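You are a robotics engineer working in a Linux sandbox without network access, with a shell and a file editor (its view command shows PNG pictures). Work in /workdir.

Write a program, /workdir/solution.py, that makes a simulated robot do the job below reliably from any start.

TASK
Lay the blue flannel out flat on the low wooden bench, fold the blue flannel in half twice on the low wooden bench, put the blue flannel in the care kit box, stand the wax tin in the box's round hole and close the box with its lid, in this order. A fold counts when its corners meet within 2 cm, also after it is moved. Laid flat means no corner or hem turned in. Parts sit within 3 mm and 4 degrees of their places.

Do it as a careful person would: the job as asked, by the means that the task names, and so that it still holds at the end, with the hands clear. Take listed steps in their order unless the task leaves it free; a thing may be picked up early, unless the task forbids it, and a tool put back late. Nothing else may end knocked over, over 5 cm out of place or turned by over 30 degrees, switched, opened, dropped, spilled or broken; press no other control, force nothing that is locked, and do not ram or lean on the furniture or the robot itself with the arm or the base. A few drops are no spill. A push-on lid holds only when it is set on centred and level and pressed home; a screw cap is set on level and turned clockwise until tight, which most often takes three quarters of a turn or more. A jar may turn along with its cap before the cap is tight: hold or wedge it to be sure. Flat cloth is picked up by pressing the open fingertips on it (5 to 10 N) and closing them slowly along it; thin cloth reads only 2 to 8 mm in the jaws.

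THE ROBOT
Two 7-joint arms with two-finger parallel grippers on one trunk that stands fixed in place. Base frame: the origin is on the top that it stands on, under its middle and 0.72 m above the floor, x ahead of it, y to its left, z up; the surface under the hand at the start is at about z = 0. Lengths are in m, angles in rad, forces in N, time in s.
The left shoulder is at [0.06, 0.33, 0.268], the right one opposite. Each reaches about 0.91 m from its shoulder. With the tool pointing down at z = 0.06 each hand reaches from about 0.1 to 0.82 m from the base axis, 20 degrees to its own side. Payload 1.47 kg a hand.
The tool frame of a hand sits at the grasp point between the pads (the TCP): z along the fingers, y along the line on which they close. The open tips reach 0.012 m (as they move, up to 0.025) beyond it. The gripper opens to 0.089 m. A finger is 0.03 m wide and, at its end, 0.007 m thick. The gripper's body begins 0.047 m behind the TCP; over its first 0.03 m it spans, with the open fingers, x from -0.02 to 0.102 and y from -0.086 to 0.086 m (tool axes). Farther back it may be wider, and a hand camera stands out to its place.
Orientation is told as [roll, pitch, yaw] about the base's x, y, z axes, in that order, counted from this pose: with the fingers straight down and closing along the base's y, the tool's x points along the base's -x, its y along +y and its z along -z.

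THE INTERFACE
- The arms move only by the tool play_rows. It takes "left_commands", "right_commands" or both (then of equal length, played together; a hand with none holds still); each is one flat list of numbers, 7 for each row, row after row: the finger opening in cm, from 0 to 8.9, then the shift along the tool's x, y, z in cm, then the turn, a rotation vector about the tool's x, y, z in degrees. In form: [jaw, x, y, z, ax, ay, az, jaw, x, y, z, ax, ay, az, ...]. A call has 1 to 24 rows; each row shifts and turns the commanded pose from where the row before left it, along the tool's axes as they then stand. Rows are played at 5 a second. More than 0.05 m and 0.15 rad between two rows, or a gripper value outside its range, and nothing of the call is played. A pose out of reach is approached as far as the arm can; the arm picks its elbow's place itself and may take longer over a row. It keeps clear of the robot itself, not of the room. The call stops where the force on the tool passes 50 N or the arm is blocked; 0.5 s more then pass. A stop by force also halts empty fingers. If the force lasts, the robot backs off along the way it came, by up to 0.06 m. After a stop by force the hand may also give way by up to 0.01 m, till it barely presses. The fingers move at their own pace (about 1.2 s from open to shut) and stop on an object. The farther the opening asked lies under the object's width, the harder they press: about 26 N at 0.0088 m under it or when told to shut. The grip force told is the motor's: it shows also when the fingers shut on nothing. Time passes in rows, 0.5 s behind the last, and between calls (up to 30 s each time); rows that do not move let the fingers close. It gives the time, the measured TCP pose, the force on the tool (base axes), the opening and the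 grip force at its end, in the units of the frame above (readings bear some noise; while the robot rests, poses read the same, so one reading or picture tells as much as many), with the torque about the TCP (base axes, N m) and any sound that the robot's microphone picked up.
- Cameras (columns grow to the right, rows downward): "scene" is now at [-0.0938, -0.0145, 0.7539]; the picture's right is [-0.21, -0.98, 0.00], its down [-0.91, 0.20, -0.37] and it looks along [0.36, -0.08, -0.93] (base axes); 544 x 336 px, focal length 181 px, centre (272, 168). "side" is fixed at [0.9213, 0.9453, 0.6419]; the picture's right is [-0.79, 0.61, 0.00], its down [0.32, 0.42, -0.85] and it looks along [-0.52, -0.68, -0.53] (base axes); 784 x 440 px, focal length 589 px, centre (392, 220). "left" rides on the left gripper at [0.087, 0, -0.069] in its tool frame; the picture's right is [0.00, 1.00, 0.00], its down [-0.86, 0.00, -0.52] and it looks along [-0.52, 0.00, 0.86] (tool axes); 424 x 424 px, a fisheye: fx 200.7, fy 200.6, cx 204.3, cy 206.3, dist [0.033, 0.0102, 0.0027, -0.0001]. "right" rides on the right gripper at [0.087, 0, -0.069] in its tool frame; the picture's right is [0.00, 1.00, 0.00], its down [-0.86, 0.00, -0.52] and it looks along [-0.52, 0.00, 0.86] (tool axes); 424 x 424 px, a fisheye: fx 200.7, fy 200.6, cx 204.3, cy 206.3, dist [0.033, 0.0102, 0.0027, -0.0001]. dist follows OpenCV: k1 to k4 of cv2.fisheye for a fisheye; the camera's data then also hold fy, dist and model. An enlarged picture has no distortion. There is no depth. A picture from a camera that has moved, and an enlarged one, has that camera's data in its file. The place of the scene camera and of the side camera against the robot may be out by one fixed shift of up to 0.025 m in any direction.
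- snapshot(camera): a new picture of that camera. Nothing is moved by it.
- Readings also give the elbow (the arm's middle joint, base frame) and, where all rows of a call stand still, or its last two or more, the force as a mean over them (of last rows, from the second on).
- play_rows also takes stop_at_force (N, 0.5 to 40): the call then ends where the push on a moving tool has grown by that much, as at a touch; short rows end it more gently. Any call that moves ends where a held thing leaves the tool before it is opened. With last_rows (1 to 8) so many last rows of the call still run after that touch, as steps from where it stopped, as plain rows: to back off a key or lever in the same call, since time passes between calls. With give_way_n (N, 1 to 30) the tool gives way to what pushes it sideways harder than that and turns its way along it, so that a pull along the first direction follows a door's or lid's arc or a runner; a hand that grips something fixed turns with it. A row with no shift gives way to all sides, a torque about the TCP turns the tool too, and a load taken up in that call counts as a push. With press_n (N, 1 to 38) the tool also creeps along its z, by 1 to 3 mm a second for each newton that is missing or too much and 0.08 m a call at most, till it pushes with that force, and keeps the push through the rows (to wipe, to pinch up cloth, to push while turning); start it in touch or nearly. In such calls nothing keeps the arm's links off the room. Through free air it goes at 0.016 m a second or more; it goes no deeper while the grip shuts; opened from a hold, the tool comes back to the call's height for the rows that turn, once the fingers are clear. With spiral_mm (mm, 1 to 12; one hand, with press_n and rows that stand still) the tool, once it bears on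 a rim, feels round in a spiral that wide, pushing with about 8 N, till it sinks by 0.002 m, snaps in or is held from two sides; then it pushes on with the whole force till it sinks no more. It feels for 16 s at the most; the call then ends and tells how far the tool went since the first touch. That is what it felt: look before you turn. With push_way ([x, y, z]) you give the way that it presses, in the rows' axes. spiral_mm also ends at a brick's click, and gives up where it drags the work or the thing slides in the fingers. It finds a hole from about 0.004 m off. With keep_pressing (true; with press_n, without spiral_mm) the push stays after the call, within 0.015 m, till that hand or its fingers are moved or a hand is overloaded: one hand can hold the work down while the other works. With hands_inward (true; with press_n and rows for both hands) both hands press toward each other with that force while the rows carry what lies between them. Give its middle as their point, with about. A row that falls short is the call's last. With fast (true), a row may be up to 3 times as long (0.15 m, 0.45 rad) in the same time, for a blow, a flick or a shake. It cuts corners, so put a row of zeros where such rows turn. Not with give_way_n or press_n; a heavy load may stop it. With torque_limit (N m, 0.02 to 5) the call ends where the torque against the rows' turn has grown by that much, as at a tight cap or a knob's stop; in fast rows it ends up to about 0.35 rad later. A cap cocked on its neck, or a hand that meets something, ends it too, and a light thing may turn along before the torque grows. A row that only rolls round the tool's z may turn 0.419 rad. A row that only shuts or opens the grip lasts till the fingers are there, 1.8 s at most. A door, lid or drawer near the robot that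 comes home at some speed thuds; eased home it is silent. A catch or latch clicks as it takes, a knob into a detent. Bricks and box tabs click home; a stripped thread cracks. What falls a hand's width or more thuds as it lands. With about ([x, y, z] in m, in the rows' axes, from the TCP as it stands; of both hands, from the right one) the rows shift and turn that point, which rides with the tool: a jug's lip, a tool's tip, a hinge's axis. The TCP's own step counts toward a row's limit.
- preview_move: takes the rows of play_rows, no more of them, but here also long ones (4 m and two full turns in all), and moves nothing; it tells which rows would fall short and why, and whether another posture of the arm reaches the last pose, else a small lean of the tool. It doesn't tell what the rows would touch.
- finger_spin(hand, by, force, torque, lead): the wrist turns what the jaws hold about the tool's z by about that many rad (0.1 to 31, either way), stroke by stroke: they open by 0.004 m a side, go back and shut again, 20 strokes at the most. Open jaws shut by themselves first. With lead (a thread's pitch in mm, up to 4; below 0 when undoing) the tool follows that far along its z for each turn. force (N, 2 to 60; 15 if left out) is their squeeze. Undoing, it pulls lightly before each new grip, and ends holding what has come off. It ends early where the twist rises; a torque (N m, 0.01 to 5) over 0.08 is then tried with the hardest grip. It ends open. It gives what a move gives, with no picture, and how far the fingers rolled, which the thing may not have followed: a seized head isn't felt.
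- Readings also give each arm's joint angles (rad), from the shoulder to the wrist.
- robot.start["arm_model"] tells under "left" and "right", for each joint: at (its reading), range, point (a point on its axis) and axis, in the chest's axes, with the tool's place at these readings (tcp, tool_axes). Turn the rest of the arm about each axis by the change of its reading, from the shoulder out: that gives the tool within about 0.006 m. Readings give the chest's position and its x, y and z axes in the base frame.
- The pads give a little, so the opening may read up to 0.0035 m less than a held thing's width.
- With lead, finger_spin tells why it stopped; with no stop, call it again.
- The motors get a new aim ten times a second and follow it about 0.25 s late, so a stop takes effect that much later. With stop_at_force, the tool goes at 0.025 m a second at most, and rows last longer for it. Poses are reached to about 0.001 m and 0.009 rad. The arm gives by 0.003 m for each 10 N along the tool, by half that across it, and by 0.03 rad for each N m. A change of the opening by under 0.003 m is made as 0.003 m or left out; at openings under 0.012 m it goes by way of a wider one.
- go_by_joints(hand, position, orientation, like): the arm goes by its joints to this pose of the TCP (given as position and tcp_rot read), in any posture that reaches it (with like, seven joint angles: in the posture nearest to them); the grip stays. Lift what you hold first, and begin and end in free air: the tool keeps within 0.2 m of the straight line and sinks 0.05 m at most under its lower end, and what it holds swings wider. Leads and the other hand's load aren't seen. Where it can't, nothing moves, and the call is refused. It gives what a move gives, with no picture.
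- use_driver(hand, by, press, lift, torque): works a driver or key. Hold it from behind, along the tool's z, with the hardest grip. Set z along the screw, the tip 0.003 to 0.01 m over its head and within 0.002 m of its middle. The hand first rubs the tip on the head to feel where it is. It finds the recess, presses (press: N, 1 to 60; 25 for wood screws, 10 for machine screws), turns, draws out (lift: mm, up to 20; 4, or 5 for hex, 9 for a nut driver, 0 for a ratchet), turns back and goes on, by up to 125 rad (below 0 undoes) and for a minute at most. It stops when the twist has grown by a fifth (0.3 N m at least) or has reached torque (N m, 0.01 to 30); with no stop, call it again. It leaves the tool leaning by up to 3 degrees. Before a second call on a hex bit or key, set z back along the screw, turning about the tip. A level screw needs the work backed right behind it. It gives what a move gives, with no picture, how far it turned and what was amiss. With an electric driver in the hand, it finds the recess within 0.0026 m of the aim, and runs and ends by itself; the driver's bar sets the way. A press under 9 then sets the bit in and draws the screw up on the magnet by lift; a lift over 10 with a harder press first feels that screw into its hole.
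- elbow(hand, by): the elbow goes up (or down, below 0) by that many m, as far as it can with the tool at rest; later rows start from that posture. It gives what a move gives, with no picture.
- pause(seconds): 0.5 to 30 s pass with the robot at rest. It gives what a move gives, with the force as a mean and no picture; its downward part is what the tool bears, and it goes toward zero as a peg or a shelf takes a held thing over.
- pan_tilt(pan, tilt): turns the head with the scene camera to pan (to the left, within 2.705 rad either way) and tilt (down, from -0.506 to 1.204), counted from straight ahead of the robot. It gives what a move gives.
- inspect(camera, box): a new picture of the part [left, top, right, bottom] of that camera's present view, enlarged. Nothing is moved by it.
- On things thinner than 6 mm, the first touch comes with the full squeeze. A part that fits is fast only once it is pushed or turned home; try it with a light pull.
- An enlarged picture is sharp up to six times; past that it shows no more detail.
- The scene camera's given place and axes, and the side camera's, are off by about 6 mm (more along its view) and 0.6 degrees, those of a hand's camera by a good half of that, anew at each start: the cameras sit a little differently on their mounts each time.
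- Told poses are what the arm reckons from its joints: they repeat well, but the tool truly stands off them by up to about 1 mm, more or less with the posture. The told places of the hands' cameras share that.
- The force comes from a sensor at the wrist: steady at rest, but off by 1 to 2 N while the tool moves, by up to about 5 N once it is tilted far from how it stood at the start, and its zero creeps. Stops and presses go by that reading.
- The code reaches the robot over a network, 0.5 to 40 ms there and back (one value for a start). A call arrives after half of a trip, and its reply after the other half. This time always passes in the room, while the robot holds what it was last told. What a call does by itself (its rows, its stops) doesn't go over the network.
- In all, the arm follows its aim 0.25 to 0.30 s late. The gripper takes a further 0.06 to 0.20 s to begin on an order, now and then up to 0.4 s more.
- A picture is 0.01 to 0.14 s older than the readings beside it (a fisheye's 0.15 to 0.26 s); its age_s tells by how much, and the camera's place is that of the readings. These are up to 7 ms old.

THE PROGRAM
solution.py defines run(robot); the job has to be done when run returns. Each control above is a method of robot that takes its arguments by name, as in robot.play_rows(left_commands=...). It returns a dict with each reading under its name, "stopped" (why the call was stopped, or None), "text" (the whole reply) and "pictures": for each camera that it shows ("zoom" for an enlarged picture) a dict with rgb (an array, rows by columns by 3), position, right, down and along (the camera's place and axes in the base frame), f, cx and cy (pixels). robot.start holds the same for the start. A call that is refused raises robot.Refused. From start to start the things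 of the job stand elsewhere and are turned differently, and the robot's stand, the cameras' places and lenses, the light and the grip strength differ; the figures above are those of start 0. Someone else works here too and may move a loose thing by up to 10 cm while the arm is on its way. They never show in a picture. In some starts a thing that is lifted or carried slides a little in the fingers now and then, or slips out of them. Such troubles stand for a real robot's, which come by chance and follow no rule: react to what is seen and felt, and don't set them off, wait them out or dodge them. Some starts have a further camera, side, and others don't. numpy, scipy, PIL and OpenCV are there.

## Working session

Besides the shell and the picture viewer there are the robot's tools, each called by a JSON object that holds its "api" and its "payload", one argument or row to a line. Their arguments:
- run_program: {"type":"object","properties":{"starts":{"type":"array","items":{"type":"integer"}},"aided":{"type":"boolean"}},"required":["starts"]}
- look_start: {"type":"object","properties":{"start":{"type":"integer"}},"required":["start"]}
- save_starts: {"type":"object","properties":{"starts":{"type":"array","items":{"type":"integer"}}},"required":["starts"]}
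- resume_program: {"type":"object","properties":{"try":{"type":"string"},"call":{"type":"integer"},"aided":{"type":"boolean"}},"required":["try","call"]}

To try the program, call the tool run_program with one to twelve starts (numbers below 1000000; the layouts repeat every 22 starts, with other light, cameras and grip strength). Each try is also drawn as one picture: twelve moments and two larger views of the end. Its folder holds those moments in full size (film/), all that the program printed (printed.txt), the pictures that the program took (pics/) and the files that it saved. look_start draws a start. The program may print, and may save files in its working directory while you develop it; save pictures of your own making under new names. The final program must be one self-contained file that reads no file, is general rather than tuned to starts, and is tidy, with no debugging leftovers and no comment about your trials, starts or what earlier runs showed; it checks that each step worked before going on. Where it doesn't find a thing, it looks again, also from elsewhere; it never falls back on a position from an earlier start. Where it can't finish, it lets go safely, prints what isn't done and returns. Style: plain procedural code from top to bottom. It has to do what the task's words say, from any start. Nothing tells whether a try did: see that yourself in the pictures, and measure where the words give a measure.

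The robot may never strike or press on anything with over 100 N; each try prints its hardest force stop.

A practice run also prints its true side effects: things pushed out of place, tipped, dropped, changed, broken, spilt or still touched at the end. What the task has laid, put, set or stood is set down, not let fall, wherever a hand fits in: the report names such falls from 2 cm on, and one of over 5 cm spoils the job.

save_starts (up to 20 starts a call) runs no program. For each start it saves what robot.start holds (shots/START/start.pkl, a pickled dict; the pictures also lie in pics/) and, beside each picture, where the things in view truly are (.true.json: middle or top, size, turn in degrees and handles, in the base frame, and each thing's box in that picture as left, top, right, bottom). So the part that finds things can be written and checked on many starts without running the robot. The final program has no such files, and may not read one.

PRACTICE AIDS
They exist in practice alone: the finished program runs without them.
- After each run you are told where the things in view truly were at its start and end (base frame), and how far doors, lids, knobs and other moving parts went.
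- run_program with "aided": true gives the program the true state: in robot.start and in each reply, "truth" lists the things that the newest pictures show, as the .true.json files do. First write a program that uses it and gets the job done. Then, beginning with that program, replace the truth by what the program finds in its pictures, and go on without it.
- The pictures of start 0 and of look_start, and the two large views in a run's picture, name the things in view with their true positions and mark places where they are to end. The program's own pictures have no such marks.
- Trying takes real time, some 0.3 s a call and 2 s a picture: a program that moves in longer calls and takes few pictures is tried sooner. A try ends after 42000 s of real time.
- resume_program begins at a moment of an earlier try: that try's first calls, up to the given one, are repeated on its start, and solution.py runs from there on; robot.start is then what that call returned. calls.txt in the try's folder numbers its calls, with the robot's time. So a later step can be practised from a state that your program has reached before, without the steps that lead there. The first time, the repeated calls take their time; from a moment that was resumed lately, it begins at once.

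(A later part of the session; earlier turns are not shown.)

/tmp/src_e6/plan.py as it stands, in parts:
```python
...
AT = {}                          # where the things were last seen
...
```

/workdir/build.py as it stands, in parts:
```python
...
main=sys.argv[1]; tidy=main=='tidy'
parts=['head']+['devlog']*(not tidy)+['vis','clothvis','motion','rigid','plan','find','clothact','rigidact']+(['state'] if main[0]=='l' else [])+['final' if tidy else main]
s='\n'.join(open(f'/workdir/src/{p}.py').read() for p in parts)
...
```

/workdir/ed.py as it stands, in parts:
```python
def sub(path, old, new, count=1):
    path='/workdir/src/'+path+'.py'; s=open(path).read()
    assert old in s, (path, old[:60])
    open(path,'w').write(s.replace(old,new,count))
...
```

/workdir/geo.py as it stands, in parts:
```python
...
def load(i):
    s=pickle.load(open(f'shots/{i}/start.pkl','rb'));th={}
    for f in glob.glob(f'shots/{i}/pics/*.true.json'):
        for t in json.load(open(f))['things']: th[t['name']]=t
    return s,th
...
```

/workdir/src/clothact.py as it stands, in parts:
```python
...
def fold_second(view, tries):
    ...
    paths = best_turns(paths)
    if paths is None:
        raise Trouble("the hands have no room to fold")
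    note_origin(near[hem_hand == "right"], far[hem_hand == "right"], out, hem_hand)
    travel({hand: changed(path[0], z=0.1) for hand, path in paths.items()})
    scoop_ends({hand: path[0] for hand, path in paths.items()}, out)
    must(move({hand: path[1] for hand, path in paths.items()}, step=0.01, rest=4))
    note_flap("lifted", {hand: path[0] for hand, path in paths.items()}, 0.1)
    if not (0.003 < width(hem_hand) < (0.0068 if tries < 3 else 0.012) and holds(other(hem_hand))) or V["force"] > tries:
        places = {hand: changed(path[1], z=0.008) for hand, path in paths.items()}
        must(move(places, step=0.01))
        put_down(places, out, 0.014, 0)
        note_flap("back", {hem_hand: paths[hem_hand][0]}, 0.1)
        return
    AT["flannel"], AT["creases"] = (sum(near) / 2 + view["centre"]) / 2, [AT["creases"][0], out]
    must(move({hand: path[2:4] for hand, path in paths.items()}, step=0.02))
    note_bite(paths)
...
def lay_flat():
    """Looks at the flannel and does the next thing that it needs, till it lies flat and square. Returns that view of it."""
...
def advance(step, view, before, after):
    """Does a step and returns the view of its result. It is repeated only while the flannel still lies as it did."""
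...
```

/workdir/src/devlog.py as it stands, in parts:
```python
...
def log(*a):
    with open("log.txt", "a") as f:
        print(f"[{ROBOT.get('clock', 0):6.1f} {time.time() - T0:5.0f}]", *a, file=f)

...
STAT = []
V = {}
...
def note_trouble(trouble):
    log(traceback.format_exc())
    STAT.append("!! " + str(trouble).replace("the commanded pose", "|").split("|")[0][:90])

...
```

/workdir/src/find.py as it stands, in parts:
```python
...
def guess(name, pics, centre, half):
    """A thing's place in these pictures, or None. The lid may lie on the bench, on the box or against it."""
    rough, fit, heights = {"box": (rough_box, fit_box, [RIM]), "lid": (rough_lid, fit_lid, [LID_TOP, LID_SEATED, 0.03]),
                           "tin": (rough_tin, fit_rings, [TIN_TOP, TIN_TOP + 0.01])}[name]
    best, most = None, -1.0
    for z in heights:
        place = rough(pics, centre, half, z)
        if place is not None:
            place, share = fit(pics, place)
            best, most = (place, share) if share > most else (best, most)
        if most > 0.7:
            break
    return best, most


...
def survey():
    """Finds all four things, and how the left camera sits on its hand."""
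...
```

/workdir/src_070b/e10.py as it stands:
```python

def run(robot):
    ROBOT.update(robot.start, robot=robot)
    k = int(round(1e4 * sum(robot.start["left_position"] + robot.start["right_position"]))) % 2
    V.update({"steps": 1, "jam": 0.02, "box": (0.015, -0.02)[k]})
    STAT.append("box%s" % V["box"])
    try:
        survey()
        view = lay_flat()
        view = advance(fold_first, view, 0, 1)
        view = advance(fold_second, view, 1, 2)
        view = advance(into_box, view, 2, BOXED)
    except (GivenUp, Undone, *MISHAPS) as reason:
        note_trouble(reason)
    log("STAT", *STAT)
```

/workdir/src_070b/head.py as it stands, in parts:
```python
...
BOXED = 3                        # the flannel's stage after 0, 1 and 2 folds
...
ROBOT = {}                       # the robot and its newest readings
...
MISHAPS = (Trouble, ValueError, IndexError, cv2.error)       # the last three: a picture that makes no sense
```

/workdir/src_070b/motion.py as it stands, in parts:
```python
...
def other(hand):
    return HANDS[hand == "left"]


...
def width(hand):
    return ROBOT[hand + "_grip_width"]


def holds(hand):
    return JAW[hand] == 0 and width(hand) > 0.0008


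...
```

```bash
cd /workdir && cat > /tmp/ed2.py <<'EOF'
from ed import sub, cut
sub('find','''    for z in heights:
        place = rough(pics, centre, half, z)
        if place is not None:''','''    for z in [None] * (name == "box" and name in AT) + heights:
        place = rough(pics, centre, half, z) if z else AT[name]
        if place is not None:''')
sub('clothact','and holds(other(hem_hand)))','and width(other(hem_hand)) > 0.0012)')
open('/workdir/src/e10.py','w').write('''
def run(robot):
    ROBOT.update(robot.start, robot=robot)
    k = int(round(1e4 * sum(robot.start["left_position"] + robot.start["right_position"]))) % 12
    V.update({"steps": 1, "back": (0.007, 0.012)[k % 2], "shovel": k // 2 % 2, "force": int(k >= 8)})
    STAT.append("back%s shovel%s force%s" % (V["back"], V["shovel"], V["force"]))
    try:
        survey()
        view = lay_flat()
        view = advance(fold_first, view, 0, 1)
        view = advance(fold_second, view, 1, 2)
        view = advance(into_box, view, 2, BOXED)
    except (GivenUp, Undone, *MISHAPS) as reason:
        note_trouble(reason)
    log("STAT", *STAT)
''')
EOF
PYTHONPATH=. python3 /tmp/ed2.py; python3 build.py e10 235; cat mock.py | head -80; cat src/plan.py
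```

```text
"""Kinematic stand-in for the robot with a crude renderer: lets all code paths run and checks row limits."""
import sys,pickle,numpy as np,glob,json,os,cv2
from scipy.spatial.transform import Rotation as Rot
R0=np.diag([-1.,1,-1])
rng=np.random.default_rng(0)
TEX=1+0.12*cv2.GaussianBlur(rng.normal(size=(1600,1600)),(0,0),2)*5
def H(a): return np.array([np.cos(a),np.sin(a)])
def rect(c,yaw,a,b): u,v=H(yaw)*a/2,H(yaw+np.pi/2)*b/2; return np.array([u+v,v-u,-u-v,u-v])+c[:2]
class Mock:
    class Refused(Exception): pass
    def __init__(s,i):
        s.start=pickle.load(open(f'/workdir/shots/{i}/start.pkl','rb')); th={}
        for f in glob.glob(f'/workdir/shots/{i}/pics/*.true.json'):
            for t in json.load(open(f))['things']: th[t['name']]=t
        s.r={k:v for k,v in s.start.items() if k!='pictures'}
        s.box=np.r_[np.array(th['care kit box inside']['top'][:2])+[-.0248,.0248],np.pi/4,0]
        s.lid=np.r_[th['maple box lid']['centre'][:2],np.radians(th['maple box lid']['yaw']),0]; s.tin=np.r_[th['red wax tin']['centre'][:2],0,0]
        oc=np.array(th['blue flannel']['own_corners'])[:,:2]; d=oc[2]-oc[3]; n=np.array([d[1],-d[0]])/np.linalg.norm(d)*0.13
        s.cloth=np.array([oc[3]+n,oc[2]+n,oc[2],oc[3]]); s.own=None; s.held=None; s.cam=s.start['pictures']['left']; s.tell(); s.start['truth']=s.r['truth']; s.start['pictures']={}
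    def tell(s):
        oc=np.c_[s.cloth if s.own is None else s.own,[0]*4]
        s.r['truth']=[dict(name='blue flannel',own_corners=oc.tolist(),centre=[*s.cloth.mean(0),0],top_z=.01,lies_open=.99)]+[dict(name=n,centre=[*p[:2],p[3]],yaw=np.degrees(p[2]),tilt=0) for n,p in(('care kit box',s.box),('maple box lid',s.lid),('red wax tin',s.tin))]
    def pose(s,h): return np.array(s.r[h+'_position']),Rot.from_euler('xyz',s.r[h+'_tcp_rot']).as_matrix()@R0
    def play_rows(s,fast=False,**k):
        s.r['stopped']=None
        for h in('left','right'):
            if h+'_commands' not in k: continue
            rows=np.array(k[h+'_commands']).reshape(-1,7); assert len(rows)<=24
            p,R=s.pose(h); q=list(s.r[h+'_joint angles']); sh=np.array([.06,.33 if h=='left' else -.33]); q[2]=0
            for r in rows:
                m=3 if fast else 1
                assert np.linalg.norm(r[1:4])<=5*m and np.radians(np.linalg.norm(r[4:]))<=.15*m and 0<=r[0]<=8.9,r
                a0=np.arctan2(*(p[:2]-sh)[::-1]); dp=R@r[1:4]/100; p=p+dp;R=R@Rot.from_rotvec(r[4:],degrees=True).as_matrix()
                q[6]+=(-np.radians(r[6])-(np.arctan2(*(p[:2]-sh)[::-1])-a0))*(1 if h=='left' else -1)
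                w=p-0.0*R[:,2]-0.3*R[:,2]; d=np.linalg.norm([np.linalg.norm(w[:2]-sh)-0.076,w[2]-0.321])
                if d>0.655 or abs(q[6])>3.05: print('  !! out of range',h,p.round(3),round(d,3),round(q[6],2))
                if h=='left':
                    if s.held is not None: s.held+=[dp[0],dp[1],-np.radians(r[6]),dp[2]]
                    if r[0]>0.1: s.held=None
                    elif s.held is None:
                        for t in(s.tin,s.lid):
                            if np.linalg.norm(t[:2]-p[:2])<.01 and p[2]<t[3]+.05: s.held=t
            if k.get('stop_at_force') in (3,4) and h=='left':
                dz=(0.053 if s.held is s.lid else 0.018 if s.held is s.tin else 0.048 if s.lid[3]>0.02 else 0.037)+0.025-p[2]; p=p+[0,0,dz]
                if s.held is not None: s.held[3]+=dz
            if k.get('press_n') and p[2]<0.04: p[2]=0.0263
            s.r[h+'_position']=list(p);s.r[h+'_tcp_rot']=list(Rot.from_matrix(R@R0).as_euler('xyz'));s.r[h+'_joint angles']=q
            s.r[h+'_grip_width']=max(rows[-1,0]/100,.004 if (k.get('press_n') or 9)>6 else .0025) if s.held is None or h=='right' else (.051 if s.held is s.tin else .02);s.r[h+'_grasp_force']=25
        s.r['clock']+=len(rows)*.2+.5
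        return dict(s.r,pictures={})
    def go_by_joints(s,hand,position,orientation,like):
        p0,R0_=s.pose(hand); s.r['stopped']=None; s.r[hand+'_joint angles']=list(like); s.r[hand+'_position']=list(position); s.r[hand+'_tcp_rot']=list(orientation); s.r['clock']+=1.5
        p,R=s.pose(hand); sh=np.array([.06,.33 if hand=='left' else -.33]); w=p-0.3*R[:,2]; d=np.linalg.norm([np.linalg.norm(w[:2]-sh)-0.076,w[2]-0.321])
        if d>0.655 or abs(like[6])>3.05: print('  !! joints out of range',hand,p.round(3),round(d,3),round(like[6],2))
        if hand=='left' and s.held is not None: s.held+=[*(p-p0)[:2],np.arctan2(R[1,0],R[0,0])-np.arctan2(R0_[1,0],R0_[0,0]),(p-p0)[2]]
        return dict(s.r,pictures={})
    def pause(s,seconds): return dict(s.r,pictures={})
    def camera(s,h):
        p,R=s.pose(h); al=np.array([-.52,0,.854]); return dict(s.cam,position=p+R@[.087,0,-.069],right=R[:,1],along=R@al,down=R@np.cross(al,[0,1,0]))
    def render(s,c):
        eye,d=s.g['rays'](c,np.stack(np.meshgrid(np.arange(424.),np.arange(424.)),-1),np.zeros(6)); d[...,2]=np.minimum(d[...,2],-1e-3)
        at=lambda z:(eye+d*((z-eye[2])/d[...,2:]))[...,:2]
        def loc(p,z): q=at(z+p[3])-p[:2]; return q@H(p[2]),q@H(p[2]+np.pi/2)
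        ij=((at(0)+.5)*1000).astype(int)%1600; im=TEX[ij[...,0],ij[...,1]][...,None]*np.array([160,120,90.])
        u,v=loc(s.box,.005); ins=(abs(u)<.106)&(abs(v)<.141); im[ins]=(65,80,65); im[ins&(v>.065)]=(130,75,55)
        u,v=loc(s.box,.015); im[(abs(u)<.106)&(abs(v-.103)<.038)&(np.hypot(u,v-.1)>.027)]=(225,185,115)
        q=at(.002); e=np.roll(s.cloth,-1,0)-s.cloth; cr=np.array([e[k,0]*(q[...,1]-s.cloth[k,1])-e[k,1]*(q[...,0]-s.cloth[k,0]) for k in range(4)])
        im[(cr>0).all(0)|(cr<0).all(0)]=(70,120,190)
        for z in np.linspace(0.005,.044,12):
            u,v=loc(s.box,z); o=np.maximum(abs(u)-.106,abs(v)-.141); im[(o<0)&(o>-.006)]=(130,75,55)
        u,v=loc(s.tin,.032); im[np.hypot(u,v)<.026]=(150,140,135); im[np.hypot(u,v)<.0205]=(110,100,97)
        u,v=loc(s.lid,.01); im[(abs(u)<.106)&(abs(v)<.141)]=(225,185,115)
        u,v=loc(s.lid,.025); im[np.hypot(u,v)<.01]=(170,120,20)
        s.tell(); return dict(c,rgb=np.clip(cv2.GaussianBlur(im,(0,0),.7),0,255).astype(np.uint8))
    def snapshot(s,camera): p=s.render(s.camera(camera)); return dict(s.r,pictures={camera:p})
    def inspect(s,camera,box):
        assert min(box)>=0 and max(box)<=424,box
        c=s.camera(camera); _,d=s.g['rays'](c,np.array([[(box[0]+box[2])/2,(box[1]+box[3])/2]]),np.zeros(6)); al=d[0]; ri=np.cross(c['down'],al); ri/=np.linalg.norm(ri)
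        p=s.render(dict(position=c['position'],along=al,right=ri,down=np.cross(al,ri),f=212/np.tan((box[2]-box[0])/400),cx=212,cy=212)); return dict(s.r,pictures={'zoom':p})
def hook(g,m):

# ---------------------------------------------------------------- where to work

# How the first fold is laid down: the fingertips' distance from their last place, their height, and how far the hands tip.
LANDING = ((0.205, 0.154, 0), (0.115, 0.11, 0.105), (0.025, 0.0205, 0.35), (0, 0.0095, 0.35))
CREASE_AHEAD = 0.066             # that last place lies this far ahead of the middle of the fold


def rectangle(centre, yaw, size):
    """Corners, counter-clockwise."""
    a, b = heading(yaw) * size[0] / 2, left_of(heading(yaw)) * size[1] / 2
    return np.asarray(centre)[..., None, :2] + np.stack([a + b, b - a, -a - b, a - b], -2)


def outside(shape, other):
    """How far the points of other lie beyond the best-parting edge of a convex, counter-clockwise shape."""
    edges = np.roll(shape, -1, -2) - shape
    edges = edges / np.linalg.norm(edges, axis=-1, keepdims=True)
    return cross(other[..., None, :, :] - shape[..., :, None, :], edges[..., :, None, :]).min(-1).max(-1)


def inside(shape, other):
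    """How far all points of other lie within a convex, counter-clockwise shape."""
    edges = np.roll(shape, -1, 0) - shape
    return (cross(edges[:, None], other[..., None, :, :] - shape[:, None]) / np.linalg.norm(edges, axis=1)[:, None]).min((-2, -1))


def shapes_gap(a, b):
    return np.maximum(outside(a, b), outside(b, a))


def footprint(name):
    return rectangle(AT[name], AT[name][2], BOX)


def things():
    """The outlines of all that stands on the bench but the flannel."""
    return [footprint("box"), footprint("lid"), rectangle(AT["tin"], 0, (2 * TIN_RADIUS,) * 2), rectangle((0, 0), 0, (0.18, 0.12)),
            *(rectangle(SHOULDER[hand], 0, (0.13, 0.13)) for hand in HANDS)]


def clearance(shapes):
    """How far convex shapes stay from the things on the bench, and inside the part of it that those things mark out."""
    bench = cv2.convexHull(np.vstack(things()).astype(np.float32))[:, 0].astype(float)
    return np.min([0.02 + inside(bench, shapes)] + [shapes_gap(shapes, thing) for thing in things()], 0)


def finger_room(p):
    """The gap between the fingers of a hand that stands on the bench and the things on it."""
    return min(shapes_gap(rectangle(p, p[3], (0.03, p[6] + 0.02)), thing) for thing in things())


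def point_gaps(points, shape):
    """How far each point lies outside a convex, counter-clockwise shape."""
    return outside(shape, points[..., None, :])


def places(yaws):
    """A grid of places in front of the robot, each with all these directions."""
    x, y, yaw = (g.ravel() for g in np.meshgrid(np.arange(0.24, 0.56, 0.01), np.arange(-0.3, 0.31, 0.01), yaws))
    return np.stack([x, y], 1), heading(yaw)


def work_place(trailing):
    """Where to lay the flannel: its middle and the direction from the right hand to the left. trailing is +1 where the
    flannel is to lie to the left of that direction, else -1."""
    centre, along = places(np.radians(np.arange(0, 181, 7.5)))
    across = along * SIDE / 2
    ahead = left_of(across)
    front, rear = (1.3, 1.0) if trailing > 0 else (1.0, 1.3)
    room = clearance(centre[:, None] + np.stack([across + front * ahead, front * ahead - across, -across - rear * ahead, across - rear * ahead], 1))
    back = trailing * ahead
    arms = np.min([pair_room(centre + 0.9 * across + k * back, centre - 0.9 * across + k * back) for k in (1.5, -0.9)], 0)
    for hand, sign in zip(HANDS, (1, -1)):
        arms = np.minimum(arms, 0.665 - np.linalg.norm(centre + 0.9 * sign * across + 1.5 * back - SHOULDER[hand], axis=1))
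    best = (np.minimum(room, arms + 0.015) + 0.1 * np.minimum(arms, 0.05) + 0.1 * np.minimum(room, 0.05)).argmax()
    log("work place", centre[best], along[best], "room", room[best], "arms", arms[best])
    return centre[best], along[best]


def drag_end(hand, anchor, start):
    """Where a hand can drag the flannel to, away from the anchor, so that it trails over free bench within the other hand's reach."""
    way = heading(np.radians(np.arange(0, 360, 5)))
    end, tail, side = anchor + 0.37 * way, anchor + 0.1 * way, 0.07 * left_of(way)
    room = clearance(np.stack([end + side, tail + side, tail - side, end - side], 1))
    arms = pair_room(end, tail) if hand == "left" else pair_room(tail, end)
    best = (np.minimum(np.minimum(room, arms), 0.03) - 0.05 * np.linalg.norm(end - start, axis=1)).argmax()
    log("drag end", hand, anchor, end[best], room[best], arms[best])
    return end[best]


def spun(vectors, turn):
    vectors = np.asarray(vectors)
    return vectors[..., :1] * heading(turn) + vectors[..., 1:] * left_of(heading(turn))


def arm_room(paths, period):
    """The room for both arms and wrists along paths, given by stop and by choice. The hands may be turned by whole periods."""
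    rooms = [pair_room(*(paths[hand][..., :2] + 0.3 * toward_of(paths[hand]) for hand in HANDS)).min(0)]
    for hand, path in paths.items():
        turns = wrist_turn(hand, path)
        rooms.append(0.12 * (2.85 - np.ptp(turns, axis=0) / 2 - np.abs(wrap((turns.max(0) + turns.min(0)) / 2, period))))
    return np.min(rooms, 0)


def toward_box(way):
    """The direction across a way that leads toward the box."""
    return left_of(way) * np.sign(left_of(way) @ way_into_box()[1])[..., None]


def room_for_second(middle, way):
    """The room that a first fold which lies here leaves for the second, when both hands carry its end next to the box to the other."""
    out = toward_box(way)
    paths = {hand: np.array([pose(middle + along * out + 0.067 * sign * left_of(out), 0.01, angle_of(-sign * left_of(out)), 0) for along in (0.13, -0.14)])
             for hand, sign in zip(HANDS, (1, -1))}
    return arm_room(paths, 2 * np.pi), shapes_gap(rectangle(middle + 0.158 * out, angle_of(out), (0.05, 0.17)), footprint("box"))


def way_into_box():
    """The middle of the felt, and the way to it over the box's near wall."""
    forward = heading(AT["box"][2])
    return AT["box"][:2] - 0.035 * left_of(forward), forward * np.sign(forward @ AT["box"][:2])


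def landing_places(grips):
    """Where to lay the first fold down, the roomiest first: its middle, the way from there to its crease, and how far the hands
    turn meanwhile. The hem that the hands held should come to lie on top."""
    pivot, across = (grips["left"][:2] + grips["right"][:2]) / 2, grips["left"][:2] - grips["right"][:2]
    turns = angle_of(across) + np.radians(np.arange(-67.5, 68, 7.5))
    middle, way = places(np.r_[turns - np.pi / 2, turns + np.pi / 2])
    turn, length = wrap(angle_of(left_of(way)) - angle_of(across), np.pi), np.linalg.norm(across) + 0.03
    paths = {hand: np.array([np.broadcast_to(grip, (len(turn), 7))] + [
        pose(middle + (CREASE_AHEAD - behind) * way + spun(grip[:2] - pivot, turn), z, grip[3] + turn, 0, tip * way)
        for behind, z, tip in (LANDING[0], (-0.03, 0.01, LANDING[-1][2]))]) for hand, grip in grips.items()}
    rooms = np.array([clearance(rectangle(middle - 0.01 * way, angle_of(way), (0.19, length))), arm_room(paths, np.pi),
                      shapes_gap(rectangle(middle + 0.1 * way, angle_of(way), (0.14, length)), footprint("box")), *room_for_second(middle, way)])
    merit = (3 * np.minimum(rooms.min(0), 0.02) + 0.2 * np.minimum(rooms, 0.04).sum(0) + 0.01 * toward_box(way) @ way_into_box()[1]
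             + 0.0025 * cross(way, toward_box(way)) - 0.015 * (spun(way, -turn) @ AT["hem"] > 0.5) - 0.003 * np.abs(turn))
    for best in np.argsort(-merit)[[0, 3, 10, 30, 60, 100, 200, 400]]:
        log("landing", middle[best], "way %.0f turn %.0f" % (np.degrees(angle_of(way[best])), np.degrees(turn[best])), rooms[:, best])
        yield middle[best], way[best], turn[best]
```

```bash
cd /workdir && sed -n 80,140p mock.py; timeout 500 python3 mock.py 0 2>&1 | tail -30
```

```text
def hook(g,m):
    def after(name,f):
        o=g[name]
        def w(*a,**k): r=o(*a,**k); f(r,*a); m.tell(); return r
        g[name]=w
    AT=g['AT']; ang=g['angle_of']
    def sp(r,plan): m.own=None; m.cloth=rect(plan['centre'],ang(plan['along']),.296,.28)
    def st(r,*a): m.cloth=rect(m.cloth.mean(0),ang(m.cloth[0]-m.cloth[1]),.296,.296); m.cloth[[1,3]]+=(m.cloth.mean(0)-m.cloth[[1,3]])*.02;m.cloth[[0,2]]-=(m.cloth.mean(0)-m.cloth[[0,2]])*.02
    def fo(r,*a): m.cloth=rect(AT["flannel"],ang(AT["creases"][-1]),.148,.296 if len(AT["creases"])==1 else .15); m.own=m.cloth[[1,2,2,1]] if len(AT["creases"])==1 else None
    def bo(r,*a): m.cloth=rect(m.box[:2]+.035*H(-np.pi/4),m.box[2],.15,.15)
    after('lay_out',sp); after('fold_first',fo); after('fold_second',fo); after('into_box',bo); after('smooth',st)
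    o=g['second_corner']
    def sc(first,corner,near,bite):
        p=corner['point']; d=(near-p)/np.linalg.norm(near-p); n=np.array([-d[1],d[0]])*(1-2*corner['side'])*.12
        m.cloth=np.array([p,p+.26*d,p+.26*d+n,p+n]); m.tell(); return o(first,corner,near,bite)
    g['second_corner']=sc
if __name__=='__main__':
    for i in sys.argv[1:]:
        os.makedirs('/tmp/mock'+i,exist_ok=True);os.chdir('/tmp/mock'+i)
        if os.path.exists('log.txt'): os.remove('log.txt')
        g={};exec(compile(open('/workdir/solution.py').read(),'/workdir/solution.py','exec'),g);m=Mock(int(i));m.g=g;hook(g,m);g['run'](m);print(i,*g['STAT'])
0 back0.007 shovel0 force0 
 19s sNone a0.29 [130 130 192 192] o0.99 z10: pair(l2* r3)drag60 (60,60)z1.3 l4.0 pair(l0* r1)drag0 (60,60)z1.3 r4.0 span267 
 73s sNone a0.96 D0/1 [280 280 296 296] o0.99 z10: hem0 296 l0:39/r1:39 
 87s s0 a1.01 D17/17 [296 296 296 296] o0.99 z10: diag 13 in45 pull12.9 
 101s s0 a1.01 D17/16 [296 296 296 296] o0.99 z10: diag 13 in45 pull12.8 
 115s s0 a1.01 D17/17 [296 296 296 296] o0.99 z10: diag 13 in45 pull13.2 
 129s s0 a1.01 D17/16 [296 296 296 296] o0.99 z10: way-81 turn-37 l4.0/r4.0 sym149,149,-147,-147 l4.0/r4.0 
 153s s1 a0.51 [0 0] o0.99 z10: hem l axis9 far-296 l(z1.3 Fz0.0 Fo0.0 inner0.50) r(z1.3 Fz0.0 Fo0.0 inner0.50) l4.0/r4.0 
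    lifted w4.0/4.0 top10 0(-296 -0 z0) 1(-0 -0 z0) 2(-0 -0 z0) 3(-296 -0 z0) l4.0/r4.0 
    down w4.0/4.0 top10 0(-296 -0 z0) 1(-0 -0 z0) 2(-0 -0 z0) 3(-296 -0 z0) 
    released w24.0/24.0 top10 0(-296 -0 z0) 1(-0 -0 z0) 2(-0 -0 z0) 3(-296 -0 z0) 
    wiped w46.0/46.0 top10 0(-296 -0 z0) 1(-0 -0 z0) 2(-0 -0 z0) 3(-296 -0 z0) 
    left w46.0/46.0 top10 0(-296 -0 z0) 1(-0 -0 z0) 2(-0 -0 z0) 3(-296 -0 z0) 
 183s s2 a0.26 [148 148 150 150] o0.99 z10: L151 0(-74 75 z0) 1(74 75 z0) 2(74 -75 z0) 3(-74 -75 z0) l4.0 
    scooped w4.0 top10 0(-74 75 z0) 1(74 75 z0) 2(74 -75 z0) 3(-74 -75 z0) 
    lifted w4.0 top10 0(-74 75 z0) 1(74 75 z0) 2(74 -75 z0) 3(-74 -75 z0) 
    z35 w4.0 0(-104 17 z0) 1(15 104 z0) 2(104 -17 z0) 3(-15 -104 z0) 
    z70 w4.0 0(-104 17 z0) 1(15 104 z0) 2(104 -17 z0) 3(-15 -104 z0) 
    z70 w4.0 0(-104 17 z0) 1(15 104 z0) 2(104 -17 z0) 3(-15 -104 z0) 
    z50 w4.0 0(-104 17 z0) 1(15 104 z0) 2(104 -17 z0) 3(-15 -104 z0) 
    z16 w4.0 0(-104 17 z0) 1(15 104 z0) 2(104 -17 z0) 3(-15 -104 z0) 
 208s s3 a0.24 [150 150 150 150] o0.99 z10: L145 0(-75 75 z0) 1(75 75 z0) 2(75 -75 z0) 3(-75 -75 z0)
```

{"api": "save_starts", "payload": {
  "starts": [154,155,158,159,163,165,167,168,171,172,173,175]
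}}

```text
shots/154: start.pkl, pics/000_scene.true.json, pics/000_right.true.json, pics/000_left.true.json, pics/000_side.true.json
shots/155: start.pkl, pics/000_scene.true.json, pics/000_right.true.json, pics/000_left.true.json, pics/000_side.true.json
shots/158: start.pkl, pics/000_scene.true.json, pics/000_right.true.json, pics/000_left.true.json, pics/000_side.true.json
shots/159: start.pkl, pics/000_scene.true.json, pics/000_right.true.json, pics/000_left.true.json, pics/000_side.true.json
shots/163: start.pkl, pics/000_scene.true.json, pics/000_right.true.json, pics/000_left.true.json, pics/000_side.true.json
shots/165: start.pkl, pics/000_scene.true.json, pics/000_right.true.json, pics/000_left.true.json, pics/000_side.true.json
shots/167: start.pkl, pics/000_scene.true.json, pics/000_right.true.json, pics/000_left.true.json, pics/000_side.true.json
shots/168: start.pkl, pics/000_scene.true.json, pics/000_right.true.json, pics/000_left.true.json, pics/000_side.true.json
shots/171: start.pkl, pics/000_scene.true.json, pics/000_right.true.json, pics/000_left.true.json, pics/000_side.true.json
shots/172: start.pkl, pics/000_scene.true.json, pics/000_right.true.json, pics/000_left.true.json, pics/000_side.true.json
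shots/173: start.pkl, pics/000_scene.true.json, pics/000_right.true.json, pics/000_left.true.json, pics/000_side.true.json
shots/175: start.pkl, pics/000_scene.true.json, pics/000_right.true.json, pics/000_left.true.json, pics/000_side.true.json
```

```bash
cd /workdir && cat > mkvar.py <<'EOF'
import pickle,sys
S=[int(a) for a in sys.argv[1:]]
d={}
for i,s in enumerate(S):
    st=pickle.load(open(f'shots/{s}/start.pkl','rb'))
    d[i]=[round(float(v),3) for v in st['left_position']+st['right_position']]
print(list(d.values()))
EOF
python3 - <<'EOF'
s=open('/workdir/src/e10.py').read()
s=s.replace('k = int(round(1e4 * sum(robot.start["left_position"] + robot.start["right_position"]))) % 12','k = int(np.linalg.norm(np.array(XVAR) - (robot.start["left_position"] + robot.start["right_position"]), axis=1).argmin())')
open('/workdir/src/e10.py','w').write(s)
EOF
python3 mkvar.py 154 155 158 159 163 165 167 168 171 172 173 175; VAR="$(python3 mkvar.py 154 155 158 159 163 165 167 168 171 172 173 175)" python3 build.py e10 235; tail -16 solution.py
```

```text
[[0.407, 0.495, 0.336, 0.463, 0.023, 0.329], [0.348, 0.478, 0.328, 0.459, 0.067, 0.245], [0.405, 0.497, 0.296, 0.39, 0.043, 0.321], [0.359, 0.549, 0.353, 0.459, 0.064, 0.251], [0.415, 0.488, 0.314, 0.463, 0.02, 0.249], [0.382, 0.515, 0.323, 0.495, 0.024, 0.249], [0.383, 0.453, 0.288, 0.461, 0.04, 0.341], [0.342, 0.404, 0.338, 0.511, 0.035, 0.288], [0.3, 0.426, 0.292, 0.454, 0.091, 0.249], [0.332, 0.418, 0.352, 0.457, 0.072, 0.268], [0.391, 0.507, 0.315, 0.461, 0.037, 0.343], [0.426, 0.466, 0.271, 0.391, 0.029, 0.317]]


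def run(robot):
    ROBOT.update(robot.start, robot=robot)
    k = int(np.linalg.norm(np.array([[0.407, 0.495, 0.336, 0.463, 0.023, 0.329], [0.348, 0.478, 0.328, 0.459, 0.067, 0.245], [0.405, 0.497, 0.296, 0.39, 0.043, 0.321], [0.359, 0.549, 0.353, 0.459, 0.064, 0.251], [0.415, 0.488, 0.314, 0.463, 0.02, 0.249], [0.382, 0.515, 0.323, 0.495, 0.024, 0.249], [0.383, 0.453, 0.288, 0.461, 0.04, 0.341], [0.342, 0.404, 0.338, 0.511, 0.035, 0.288], [0.3, 0.426, 0.292, 0.454, 0.091, 0.249], [0.332, 0.418, 0.352, 0.457, 0.072, 0.268], [0.391, 0.507, 0.315, 0.461, 0.037, 0.343], [0.426, 0.466, 0.271, 0.391, 0.029, 0.317]]) - (robot.start["left_position"] + robot.start["right_position"]), axis=1).argmin())
    V.update({"steps": 1, "back": (0.007, 0.012)[k % 2], "shovel": k // 2 % 2, "force": int(k >= 8)})
    STAT.append("back%s shovel%s force%s" % (V["back"], V["shovel"], V["force"]))
    try:
        survey()
        view = lay_flat()
        view = advance(fold_first, view, 0, 1)
        view = advance(fold_second, view, 1, 2)
        view = advance(into_box, view, 2, BOXED)
    except (GivenUp, Undone, *MISHAPS) as reason:
        note_trouble(reason)
    log("STAT", *STAT)
```

{"api": "run_program", "payload": {
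  "starts": [154,155,158,159,163,165,167,168,171,172,173,175],
  "aided": true
}}

```text
start 154: the program ran to its end; ended at 458 s after 305 calls; force stops 0; side effects: none; picture: runs/072_start154/film.png
truly, at the start (base frame, m): blue flannel middle [0.418, 0.038, 0.019], its own corners [[0.378, -0.034, 0.003], [0.475, 0.015, 0.002], [0.465, 0.14, 0.003], [0.331, 0.003, 0.003]], 28% lying open; low wooden bench top [0.297, 0.099, 0.0], turned 45.0 degrees; care kit box inside top [0.711, 0.159, 0.005], turned 45.0 degrees; red wax tin middle [0.146, -0.088, 0.016], turned 47.0 degrees; maple box lid middle [0.263, -0.256, 0.018], turned 51.0 degrees; care kit box middle [0.686, 0.184, 0.022], turned 45.0 degrees
truly, at the end (base frame, m): blue flannel middle [0.714, 0.16, 0.01], its own corners [[0.614, 0.156, 0.006], [0.621, 0.168, 0.025], [0.614, 0.162, 0.022], [0.615, 0.157, 0.009]], 26% lying open; low wooden bench top [0.297, 0.099, 0.0], turned 45.0 degrees; care kit box inside top [0.711, 0.159, 0.005], turned 45.0 degrees; red wax tin middle [0.146, -0.088, 0.016], turned 47.0 degrees; maple box lid middle [0.263, -0.259, 0.018], turned 52.0 degrees; care kit box middle [0.686, 0.184, 0.022], turned 45.0 degrees

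start 155: the program ran to its end; ended at 291 s after 200 calls; force stops 0; side effects: none; picture: runs/072_start155/film.png
truly, at the start (base frame, m): blue flannel middle [0.445, 0.057, 0.017], its own corners [[0.433, -0.042, 0.017], [0.512, 0.041, 0.001], [0.443, 0.183, 0.001], [0.349, 0.013, 0.002]], 29% lying open; low wooden bench top [0.297, 0.17, 0.0], turned 45.0 degrees; care kit box inside top [0.711, 0.23, 0.005], turned 45.0 degrees; red wax tin middle [0.124, -0.018, 0.016], turned 48.0 degrees; maple box lid middle [0.24, -0.173, 0.018], turned -57.0 degrees; care kit box middle [0.686, 0.254, 0.022], turned 45.0 degrees
truly, at the end (base frame, m): blue flannel middle [0.715, 0.237, 0.01], its own corners [[0.616, 0.235, 0.006], [0.625, 0.236, 0.024], [0.618, 0.232, 0.021], [0.616, 0.235, 0.008]], 25% lying open; low wooden bench top [0.297, 0.17, 0.0], turned 45.0 degrees; care kit box inside top [0.711, 0.23, 0.005], turned 45.0 degrees; red wax tin middle [0.124, -0.018, 0.016], turned 48.0 degrees; maple box lid middle [0.239, -0.188, 0.018], turned -61.0 degrees; care kit box middle [0.686, 0.254, 0.022], turned 45.0 degrees

start 158: the program ran to its end; ended at 273 s after 198 calls; force stops 0; side effects: none; picture: runs/072_start158/film.png
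truly, at the start (base frame, m): blue flannel middle [0.422, 0.048, 0.018], its own corners [[0.391, -0.03, 0.001], [0.489, 0.018, 0.002], [0.463, 0.152, 0.001], [0.304, 0.021, 0.003]], 30% lying open; low wooden bench top [0.297, 0.17, 0.0], turned 45.0 degrees; care kit box inside top [0.711, 0.23, 0.005], turned 45.0 degrees; red wax tin middle [0.112, -0.02, 0.016], turned 52.0 degrees; maple box lid middle [0.215, -0.185, 0.018], turned 138.0 degrees
truly, at the end (base frame, m): blue flannel middle [0.714, 0.229, 0.01], its own corners [[0.616, 0.221, 0.006], [0.625, 0.225, 0.025], [0.614, 0.209, 0.022], [0.616, 0.221, 0.008]], 26% lying open; low wooden bench top [0.297, 0.17, 0.0], turned 45.0 degrees; care kit box inside top [0.711, 0.23, 0.005], turned 45.0 degrees; red wax tin middle [0.112, -0.02, 0.016], turned 52.0 degrees; maple box lid middle [0.215, -0.185, 0.018], turned 138.0 degrees; care kit box middle [0.686, 0.254, 0.022], turned 45.0 degrees; maple neck middle [0.516, 0.192, -0.222], turned 45.0 degrees

start 159: the program ran to its end; ended at 400 s after 289 calls; force stops 0; side effects: none; picture: runs/072_start159/film.png
truly, at the start (base frame, m): blue flannel middle [0.444, -0.025, 0.018], its own corners [[0.41, -0.104, 0.007], [0.509, -0.055, 0.002], [0.454, 0.104, 0.001], [0.348, -0.061, 0.003]], 28% lying open; low wooden bench top [0.262, 0.134, 0.0], turned 45.0 degrees; care kit box inside top [0.675, 0.194, 0.005], turned 45.0 degrees; red wax tin middle [0.093, -0.043, 0.016], turned 56.0 degrees; maple box lid middle [0.226, -0.195, 0.018], turned -42.0 degrees; care kit box middle [0.651, 0.219, 0.022], turned 45.0 degrees
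truly, at the end (base frame, m): blue flannel middle [0.685, 0.192, 0.01], its own corners [[0.576, 0.185, 0.006], [0.768, 0.223, 0.021], [0.58, 0.171, 0.015], [0.576, 0.184, 0.009]], 27% lying open; low wooden bench top [0.262, 0.134, 0.0], turned 45.0 degrees; care kit box inside top [0.675, 0.194, 0.005], turned 45.0 degrees; red wax tin middle [0.093, -0.043, 0.016], turned 56.0 degrees; maple box lid middle [0.276, -0.237, 0.018], turned -42.0 degrees; care kit box middle [0.651, 0.219, 0.022], turned 45.0 degrees; maple neck middle [0.481, 0.156, -0.222], turned 45.0 degrees

start 163: the program ran to its end; ended at 281 s after 201 calls; force stops 0; side effects: none; picture: runs/072_start163/film.png
truly, at the start (base frame, m): blue flannel middle [0.452, 0.018, 0.017], its own corners [[0.446, -0.073, 0.01], [0.518, 0.008, 0.001], [0.46, 0.121, 0.001], [0.353, -0.056, 0.002]], 30% lying open; low wooden bench top [0.297, 0.17, 0.0], turned 45.0 degrees; care kit box inside top [0.711, 0.23, 0.005], turned 45.0 degrees; red wax tin middle [0.13, -0.007, 0.016], turned 59.0 degrees; maple box lid middle [0.264, -0.189, 0.018], turned -18.0 degrees; care kit box middle [0.686, 0.255, 0.022], turned 45.0 degrees
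truly, at the end (base frame, m): blue flannel middle [0.713, 0.239, 0.01], its own corners [[0.615, 0.242, 0.006], [0.622, 0.239, 0.024], [0.616, 0.238, 0.022], [0.615, 0.241, 0.008]], 25% lying open; low wooden bench top [0.297, 0.17, 0.0], turned 45.0 degrees; care kit box inside top [0.711, 0.23, 0.005], turned 45.0 degrees; red wax tin middle [0.13, -0.007, 0.016], turned 59.0 degrees; maple box lid middle [0.264, -0.199, 0.018], turned -19.0 degrees; care kit box middle [0.686, 0.255, 0.022], turned 45.0 degrees; maple neck middle [0.516, 0.192, -0.222], turned 45.0 degrees

start 165: the program ran to its end; ended at 350 s after 241 calls; force stops 0; side effects: none; picture: runs/072_start165/film.png
truly, at the start (base frame, m): blue flannel middle [0.455, 0.08, 0.018], its own corners [[0.439, -0.001, 0.006], [0.512, 0.077, 0.001], [0.465, 0.193, 0.001], [0.364, 0.019, 0.004]], 30% lying open; low wooden bench top [0.297, 0.17, 0.0], turned 45.0 degrees; care kit box inside top [0.711, 0.23, 0.005], turned 45.0 degrees; red wax tin middle [0.124, -0.026, 0.016], turned 47.0 degrees; maple box lid middle [0.26, -0.179, 0.018], turned 114.0 degrees; care kit box middle [0.686, 0.254, 0.022], turned 45.0 degrees
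truly, at the end (base frame, m): blue flannel middle [0.717, 0.232, 0.01], its own corners [[0.617, 0.227, 0.006], [0.625, 0.227, 0.023], [0.62, 0.226, 0.02], [0.618, 0.229, 0.009]], 25% lying open; low wooden bench top [0.297, 0.17, 0.0], turned 45.0 degrees; care kit box inside top [0.711, 0.23, 0.005], turned 45.0 degrees; red wax tin middle [0.124, -0.026, 0.016], turned 47.0 degrees; maple box lid middle [0.26, -0.179, 0.018], turned 114.0 degrees; care kit box middle [0.686, 0.254, 0.022], turned 45.0 degrees; maple neck middle [0.516, 0.192, -0.222], turned 45.0 degrees

start 167: the program ran to its end; ended at 289 s after 202 calls; force stops 0; side effects: none; picture: runs/072_start167/film.png
truly, at the start (base frame, m): blue flannel middle [0.359, 0.099, 0.017], its own corners [[0.329, 0.005, 0.008], [0.42, 0.082, 0.002], [0.388, 0.195, 0.003], [0.251, 0.062, 0.002]], 28% lying open; low wooden bench top [0.297, 0.17, 0.0], turned 45.0 degrees; care kit box inside top [0.711, 0.23, 0.005], turned 45.0 degrees; red wax tin middle [0.126, -0.011, 0.016], turned 74.0 degrees; maple box lid middle [0.22, -0.223, 0.018], turned 43.0 degrees; care kit box middle [0.686, 0.254, 0.022], turned 45.0 degrees
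truly, at the end (base frame, m): blue flannel middle [0.711, 0.223, 0.01], its own corners [[0.612, 0.208, 0.006], [0.624, 0.214, 0.024], [0.612, 0.2, 0.021], [0.611, 0.207, 0.008]], 26% lying open; low wooden bench top [0.297, 0.17, 0.0], turned 45.0 degrees; care kit box inside top [0.711, 0.23, 0.005], turned 45.0 degrees; red wax tin middle [0.126, -0.011, 0.016], turned 74.0 degrees; maple box lid middle [0.22, -0.223, 0.018], turned 43.0 degrees; care kit box middle [0.686, 0.254, 0.022], turned 45.0 degrees

start 168: the program ran to its end; ended at 327 s after 232 calls; force stops 0; side effects: none; picture: runs/072_start168/film.png
truly, at the start (base frame, m): blue flannel middle [0.415, 0.028, 0.018], its own corners [[0.378, -0.056, 0.002], [0.477, 0.006, 0.002], [0.456, 0.149, 0.001], [0.29, -0.001, 0.003]], 34% lying open; low wooden bench top [0.297, 0.17, 0.0], turned 45.0 degrees; care kit box inside top [0.711, 0.23, 0.005], turned 45.0 degrees; red wax tin middle [0.133, -0.009, 0.016], turned 32.0 degrees; maple box lid middle [0.234, -0.159, 0.018], turned 126.0 degrees; care kit box middle [0.686, 0.254, 0.022], turned 45.0 degrees
truly, at the end (base frame, m): blue flannel middle [0.714, 0.233, 0.01], its own corners [[0.616, 0.223, 0.006], [0.629, 0.241, 0.026], [0.615, 0.219, 0.021], [0.616, 0.22, 0.008]], 25% lying open; low wooden bench top [0.297, 0.17, 0.0], turned 45.0 degrees; care kit box inside top [0.711, 0.23, 0.005], turned 45.0 degrees; red wax tin middle [0.133, -0.009, 0.016], turned 32.0 degrees; maple box lid middle [0.232, -0.172, 0.018], turned 123.0 degrees; care kit box middle [0.686, 0.254, 0.022], turned 45.0 degrees; maple neck middle [0.516, 0.192, -0.222], turned 45.0 degrees

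start 171: the program ran to its end; ended at 346 s after 233 calls; force stops 0; side effects: none; picture: runs/072_start171/film.png
truly, at the start (base frame, m): blue flannel middle [0.455, 0.062, 0.017], its own corners [[0.452, -0.009, 0.001], [0.529, 0.059, 0.002], [0.454, 0.166, 0.004], [0.364, 0.005, 0.003]], 30% lying open; low wooden bench top [0.297, 0.17, 0.0], turned 45.0 degrees; care kit box inside top [0.711, 0.23, 0.005], turned 45.0 degrees; red wax tin middle [0.112, -0.021, 0.016], turned 51.0 degrees; maple box lid middle [0.25, -0.18, 0.018], turned 116.0 degrees; care kit box middle [0.686, 0.254, 0.022], turned 45.0 degrees
truly, at the end (base frame, m): blue flannel middle [0.392, 0.099, 0.002], its own corners [[0.233, 0.121, 0.001], [0.502, 0.207, 0.001], [0.5, 0.208, 0.003], [0.233, 0.123, 0.002]], 50% lying open; low wooden bench top [0.297, 0.17, 0.0], turned 45.0 degrees; care kit box inside top [0.711, 0.23, 0.005], turned 45.0 degrees; red wax tin middle [0.112, -0.021, 0.016], turned 51.0 degrees; maple box lid middle [0.25, -0.188, 0.018], turned 115.0 degrees; care kit box middle [0.686, 0.254, 0.022], turned 45.0 degrees

start 172: the program ran to its end; ended at 328 s after 234 calls; force stops 0; side effects: none; picture: runs/072_start172/film.png
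truly, at the start (base frame, m): blue flannel middle [0.408, 0.036, 0.02], its own corners [[0.391, -0.051, 0.009], [0.468, 0.023, 0.003], [0.429, 0.147, 0.001], [0.32, -0.008, 0.003]], 30% lying open; low wooden bench top [0.297, 0.17, 0.0], turned 45.0 degrees; care kit box inside top [0.711, 0.23, 0.005], turned 45.0 degrees; red wax tin middle [0.12, -0.018, 0.016], turned 53.0 degrees; maple box lid middle [0.208, -0.213, 0.018], turned -135.0 degrees; care kit box middle [0.686, 0.254, 0.022], turned 45.0 degrees
truly, at the end (base frame, m): blue flannel middle [0.716, 0.236, 0.011], its own corners [[0.618, 0.235, 0.006], [0.622, 0.241, 0.025], [0.617, 0.236, 0.022], [0.623, 0.244, 0.008]], 25% lying open; low wooden bench top [0.297, 0.17, 0.0], turned 45.0 degrees; care kit box inside top [0.711, 0.23, 0.005], turned 45.0 degrees; red wax tin middle [0.12, -0.018, 0.016], turned 53.0 degrees; maple box lid middle [0.208, -0.213, 0.018], turned -135.0 degrees; care kit box middle [0.686, 0.254, 0.022], turned 45.0 degrees

start 173: the program ran to its end; ended at 367 s after 256 calls; force stops 0; side effects: none; picture: runs/072_start173/film.png
truly, at the start (base frame, m): blue flannel middle [0.397, 0.089, 0.02], its own corners [[0.34, 0.014, 0.004], [0.447, 0.05, 0.002], [0.472, 0.181, 0.001], [0.303, 0.084, 0.003]], 30% lying open; low wooden bench top [0.297, 0.17, 0.0], turned 45.0 degrees; care kit box inside top [0.711, 0.23, 0.005], turned 45.0 degrees; red wax tin middle [0.146, -0.015, 0.016], turned 47.0 degrees; maple box lid middle [0.211, -0.226, 0.018], turned 46.0 degrees
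truly, at the end (base frame, m): blue flannel middle [0.712, 0.23, 0.01], its own corners [[0.615, 0.219, 0.006], [0.631, 0.229, 0.026], [0.611, 0.212, 0.014], [0.615, 0.221, 0.008]], 25% lying open; low wooden bench top [0.297, 0.17, 0.0], turned 45.0 degrees; care kit box inside top [0.711, 0.23, 0.005], turned 45.0 degrees; red wax tin middle [0.146, -0.015, 0.016], turned 47.0 degrees; maple box lid middle [0.211, -0.226, 0.018], turned 46.0 degrees; care kit box middle [0.686, 0.254, 0.022], turned 45.0 degrees

start 175: the program ran to its end; ended at 290 s after 202 calls; force stops 0; side effects: none; picture: runs/072_start175/film.png
truly, at the start (base frame, m): blue flannel middle [0.394, 0.021, 0.018], its own corners [[0.355, -0.051, 0.008], [0.46, -0.01, 0.002], [0.412, 0.144, 0.001], [0.301, -0.01, 0.003]], 28% lying open; low wooden bench top [0.297, 0.17, 0.0], turned 45.0 degrees; care kit box inside top [0.711, 0.23, 0.005], turned 45.0 degrees; red wax tin middle [0.124, -0.025, 0.016], turned 36.0 degrees; maple box lid middle [0.22, -0.213, 0.018], turned -141.0 degrees; care kit box middle [0.686, 0.254, 0.022], turned 45.0 degrees
truly, at the end (base frame, m): blue flannel middle [0.716, 0.225, 0.009], its own corners [[0.617, 0.214, 0.006], [0.627, 0.207, 0.025], [0.622, 0.204, 0.021], [0.617, 0.212, 0.008]], 26% lying open; low wooden bench top [0.297, 0.17, 0.0], turned 45.0 degrees; care kit box inside top [0.711, 0.23, 0.005], turned 45.0 degrees; red wax tin middle [0.124, -0.025, 0.016], turned 36.0 degrees; maple box lid middle [0.22, -0.213, 0.018], turned -141.0 degrees; care kit box middle [0.686, 0.254, 0.022], turned 45.0 degrees; maple neck middle [0.516, 0.192, -0.222], turned 45.0 degrees
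```

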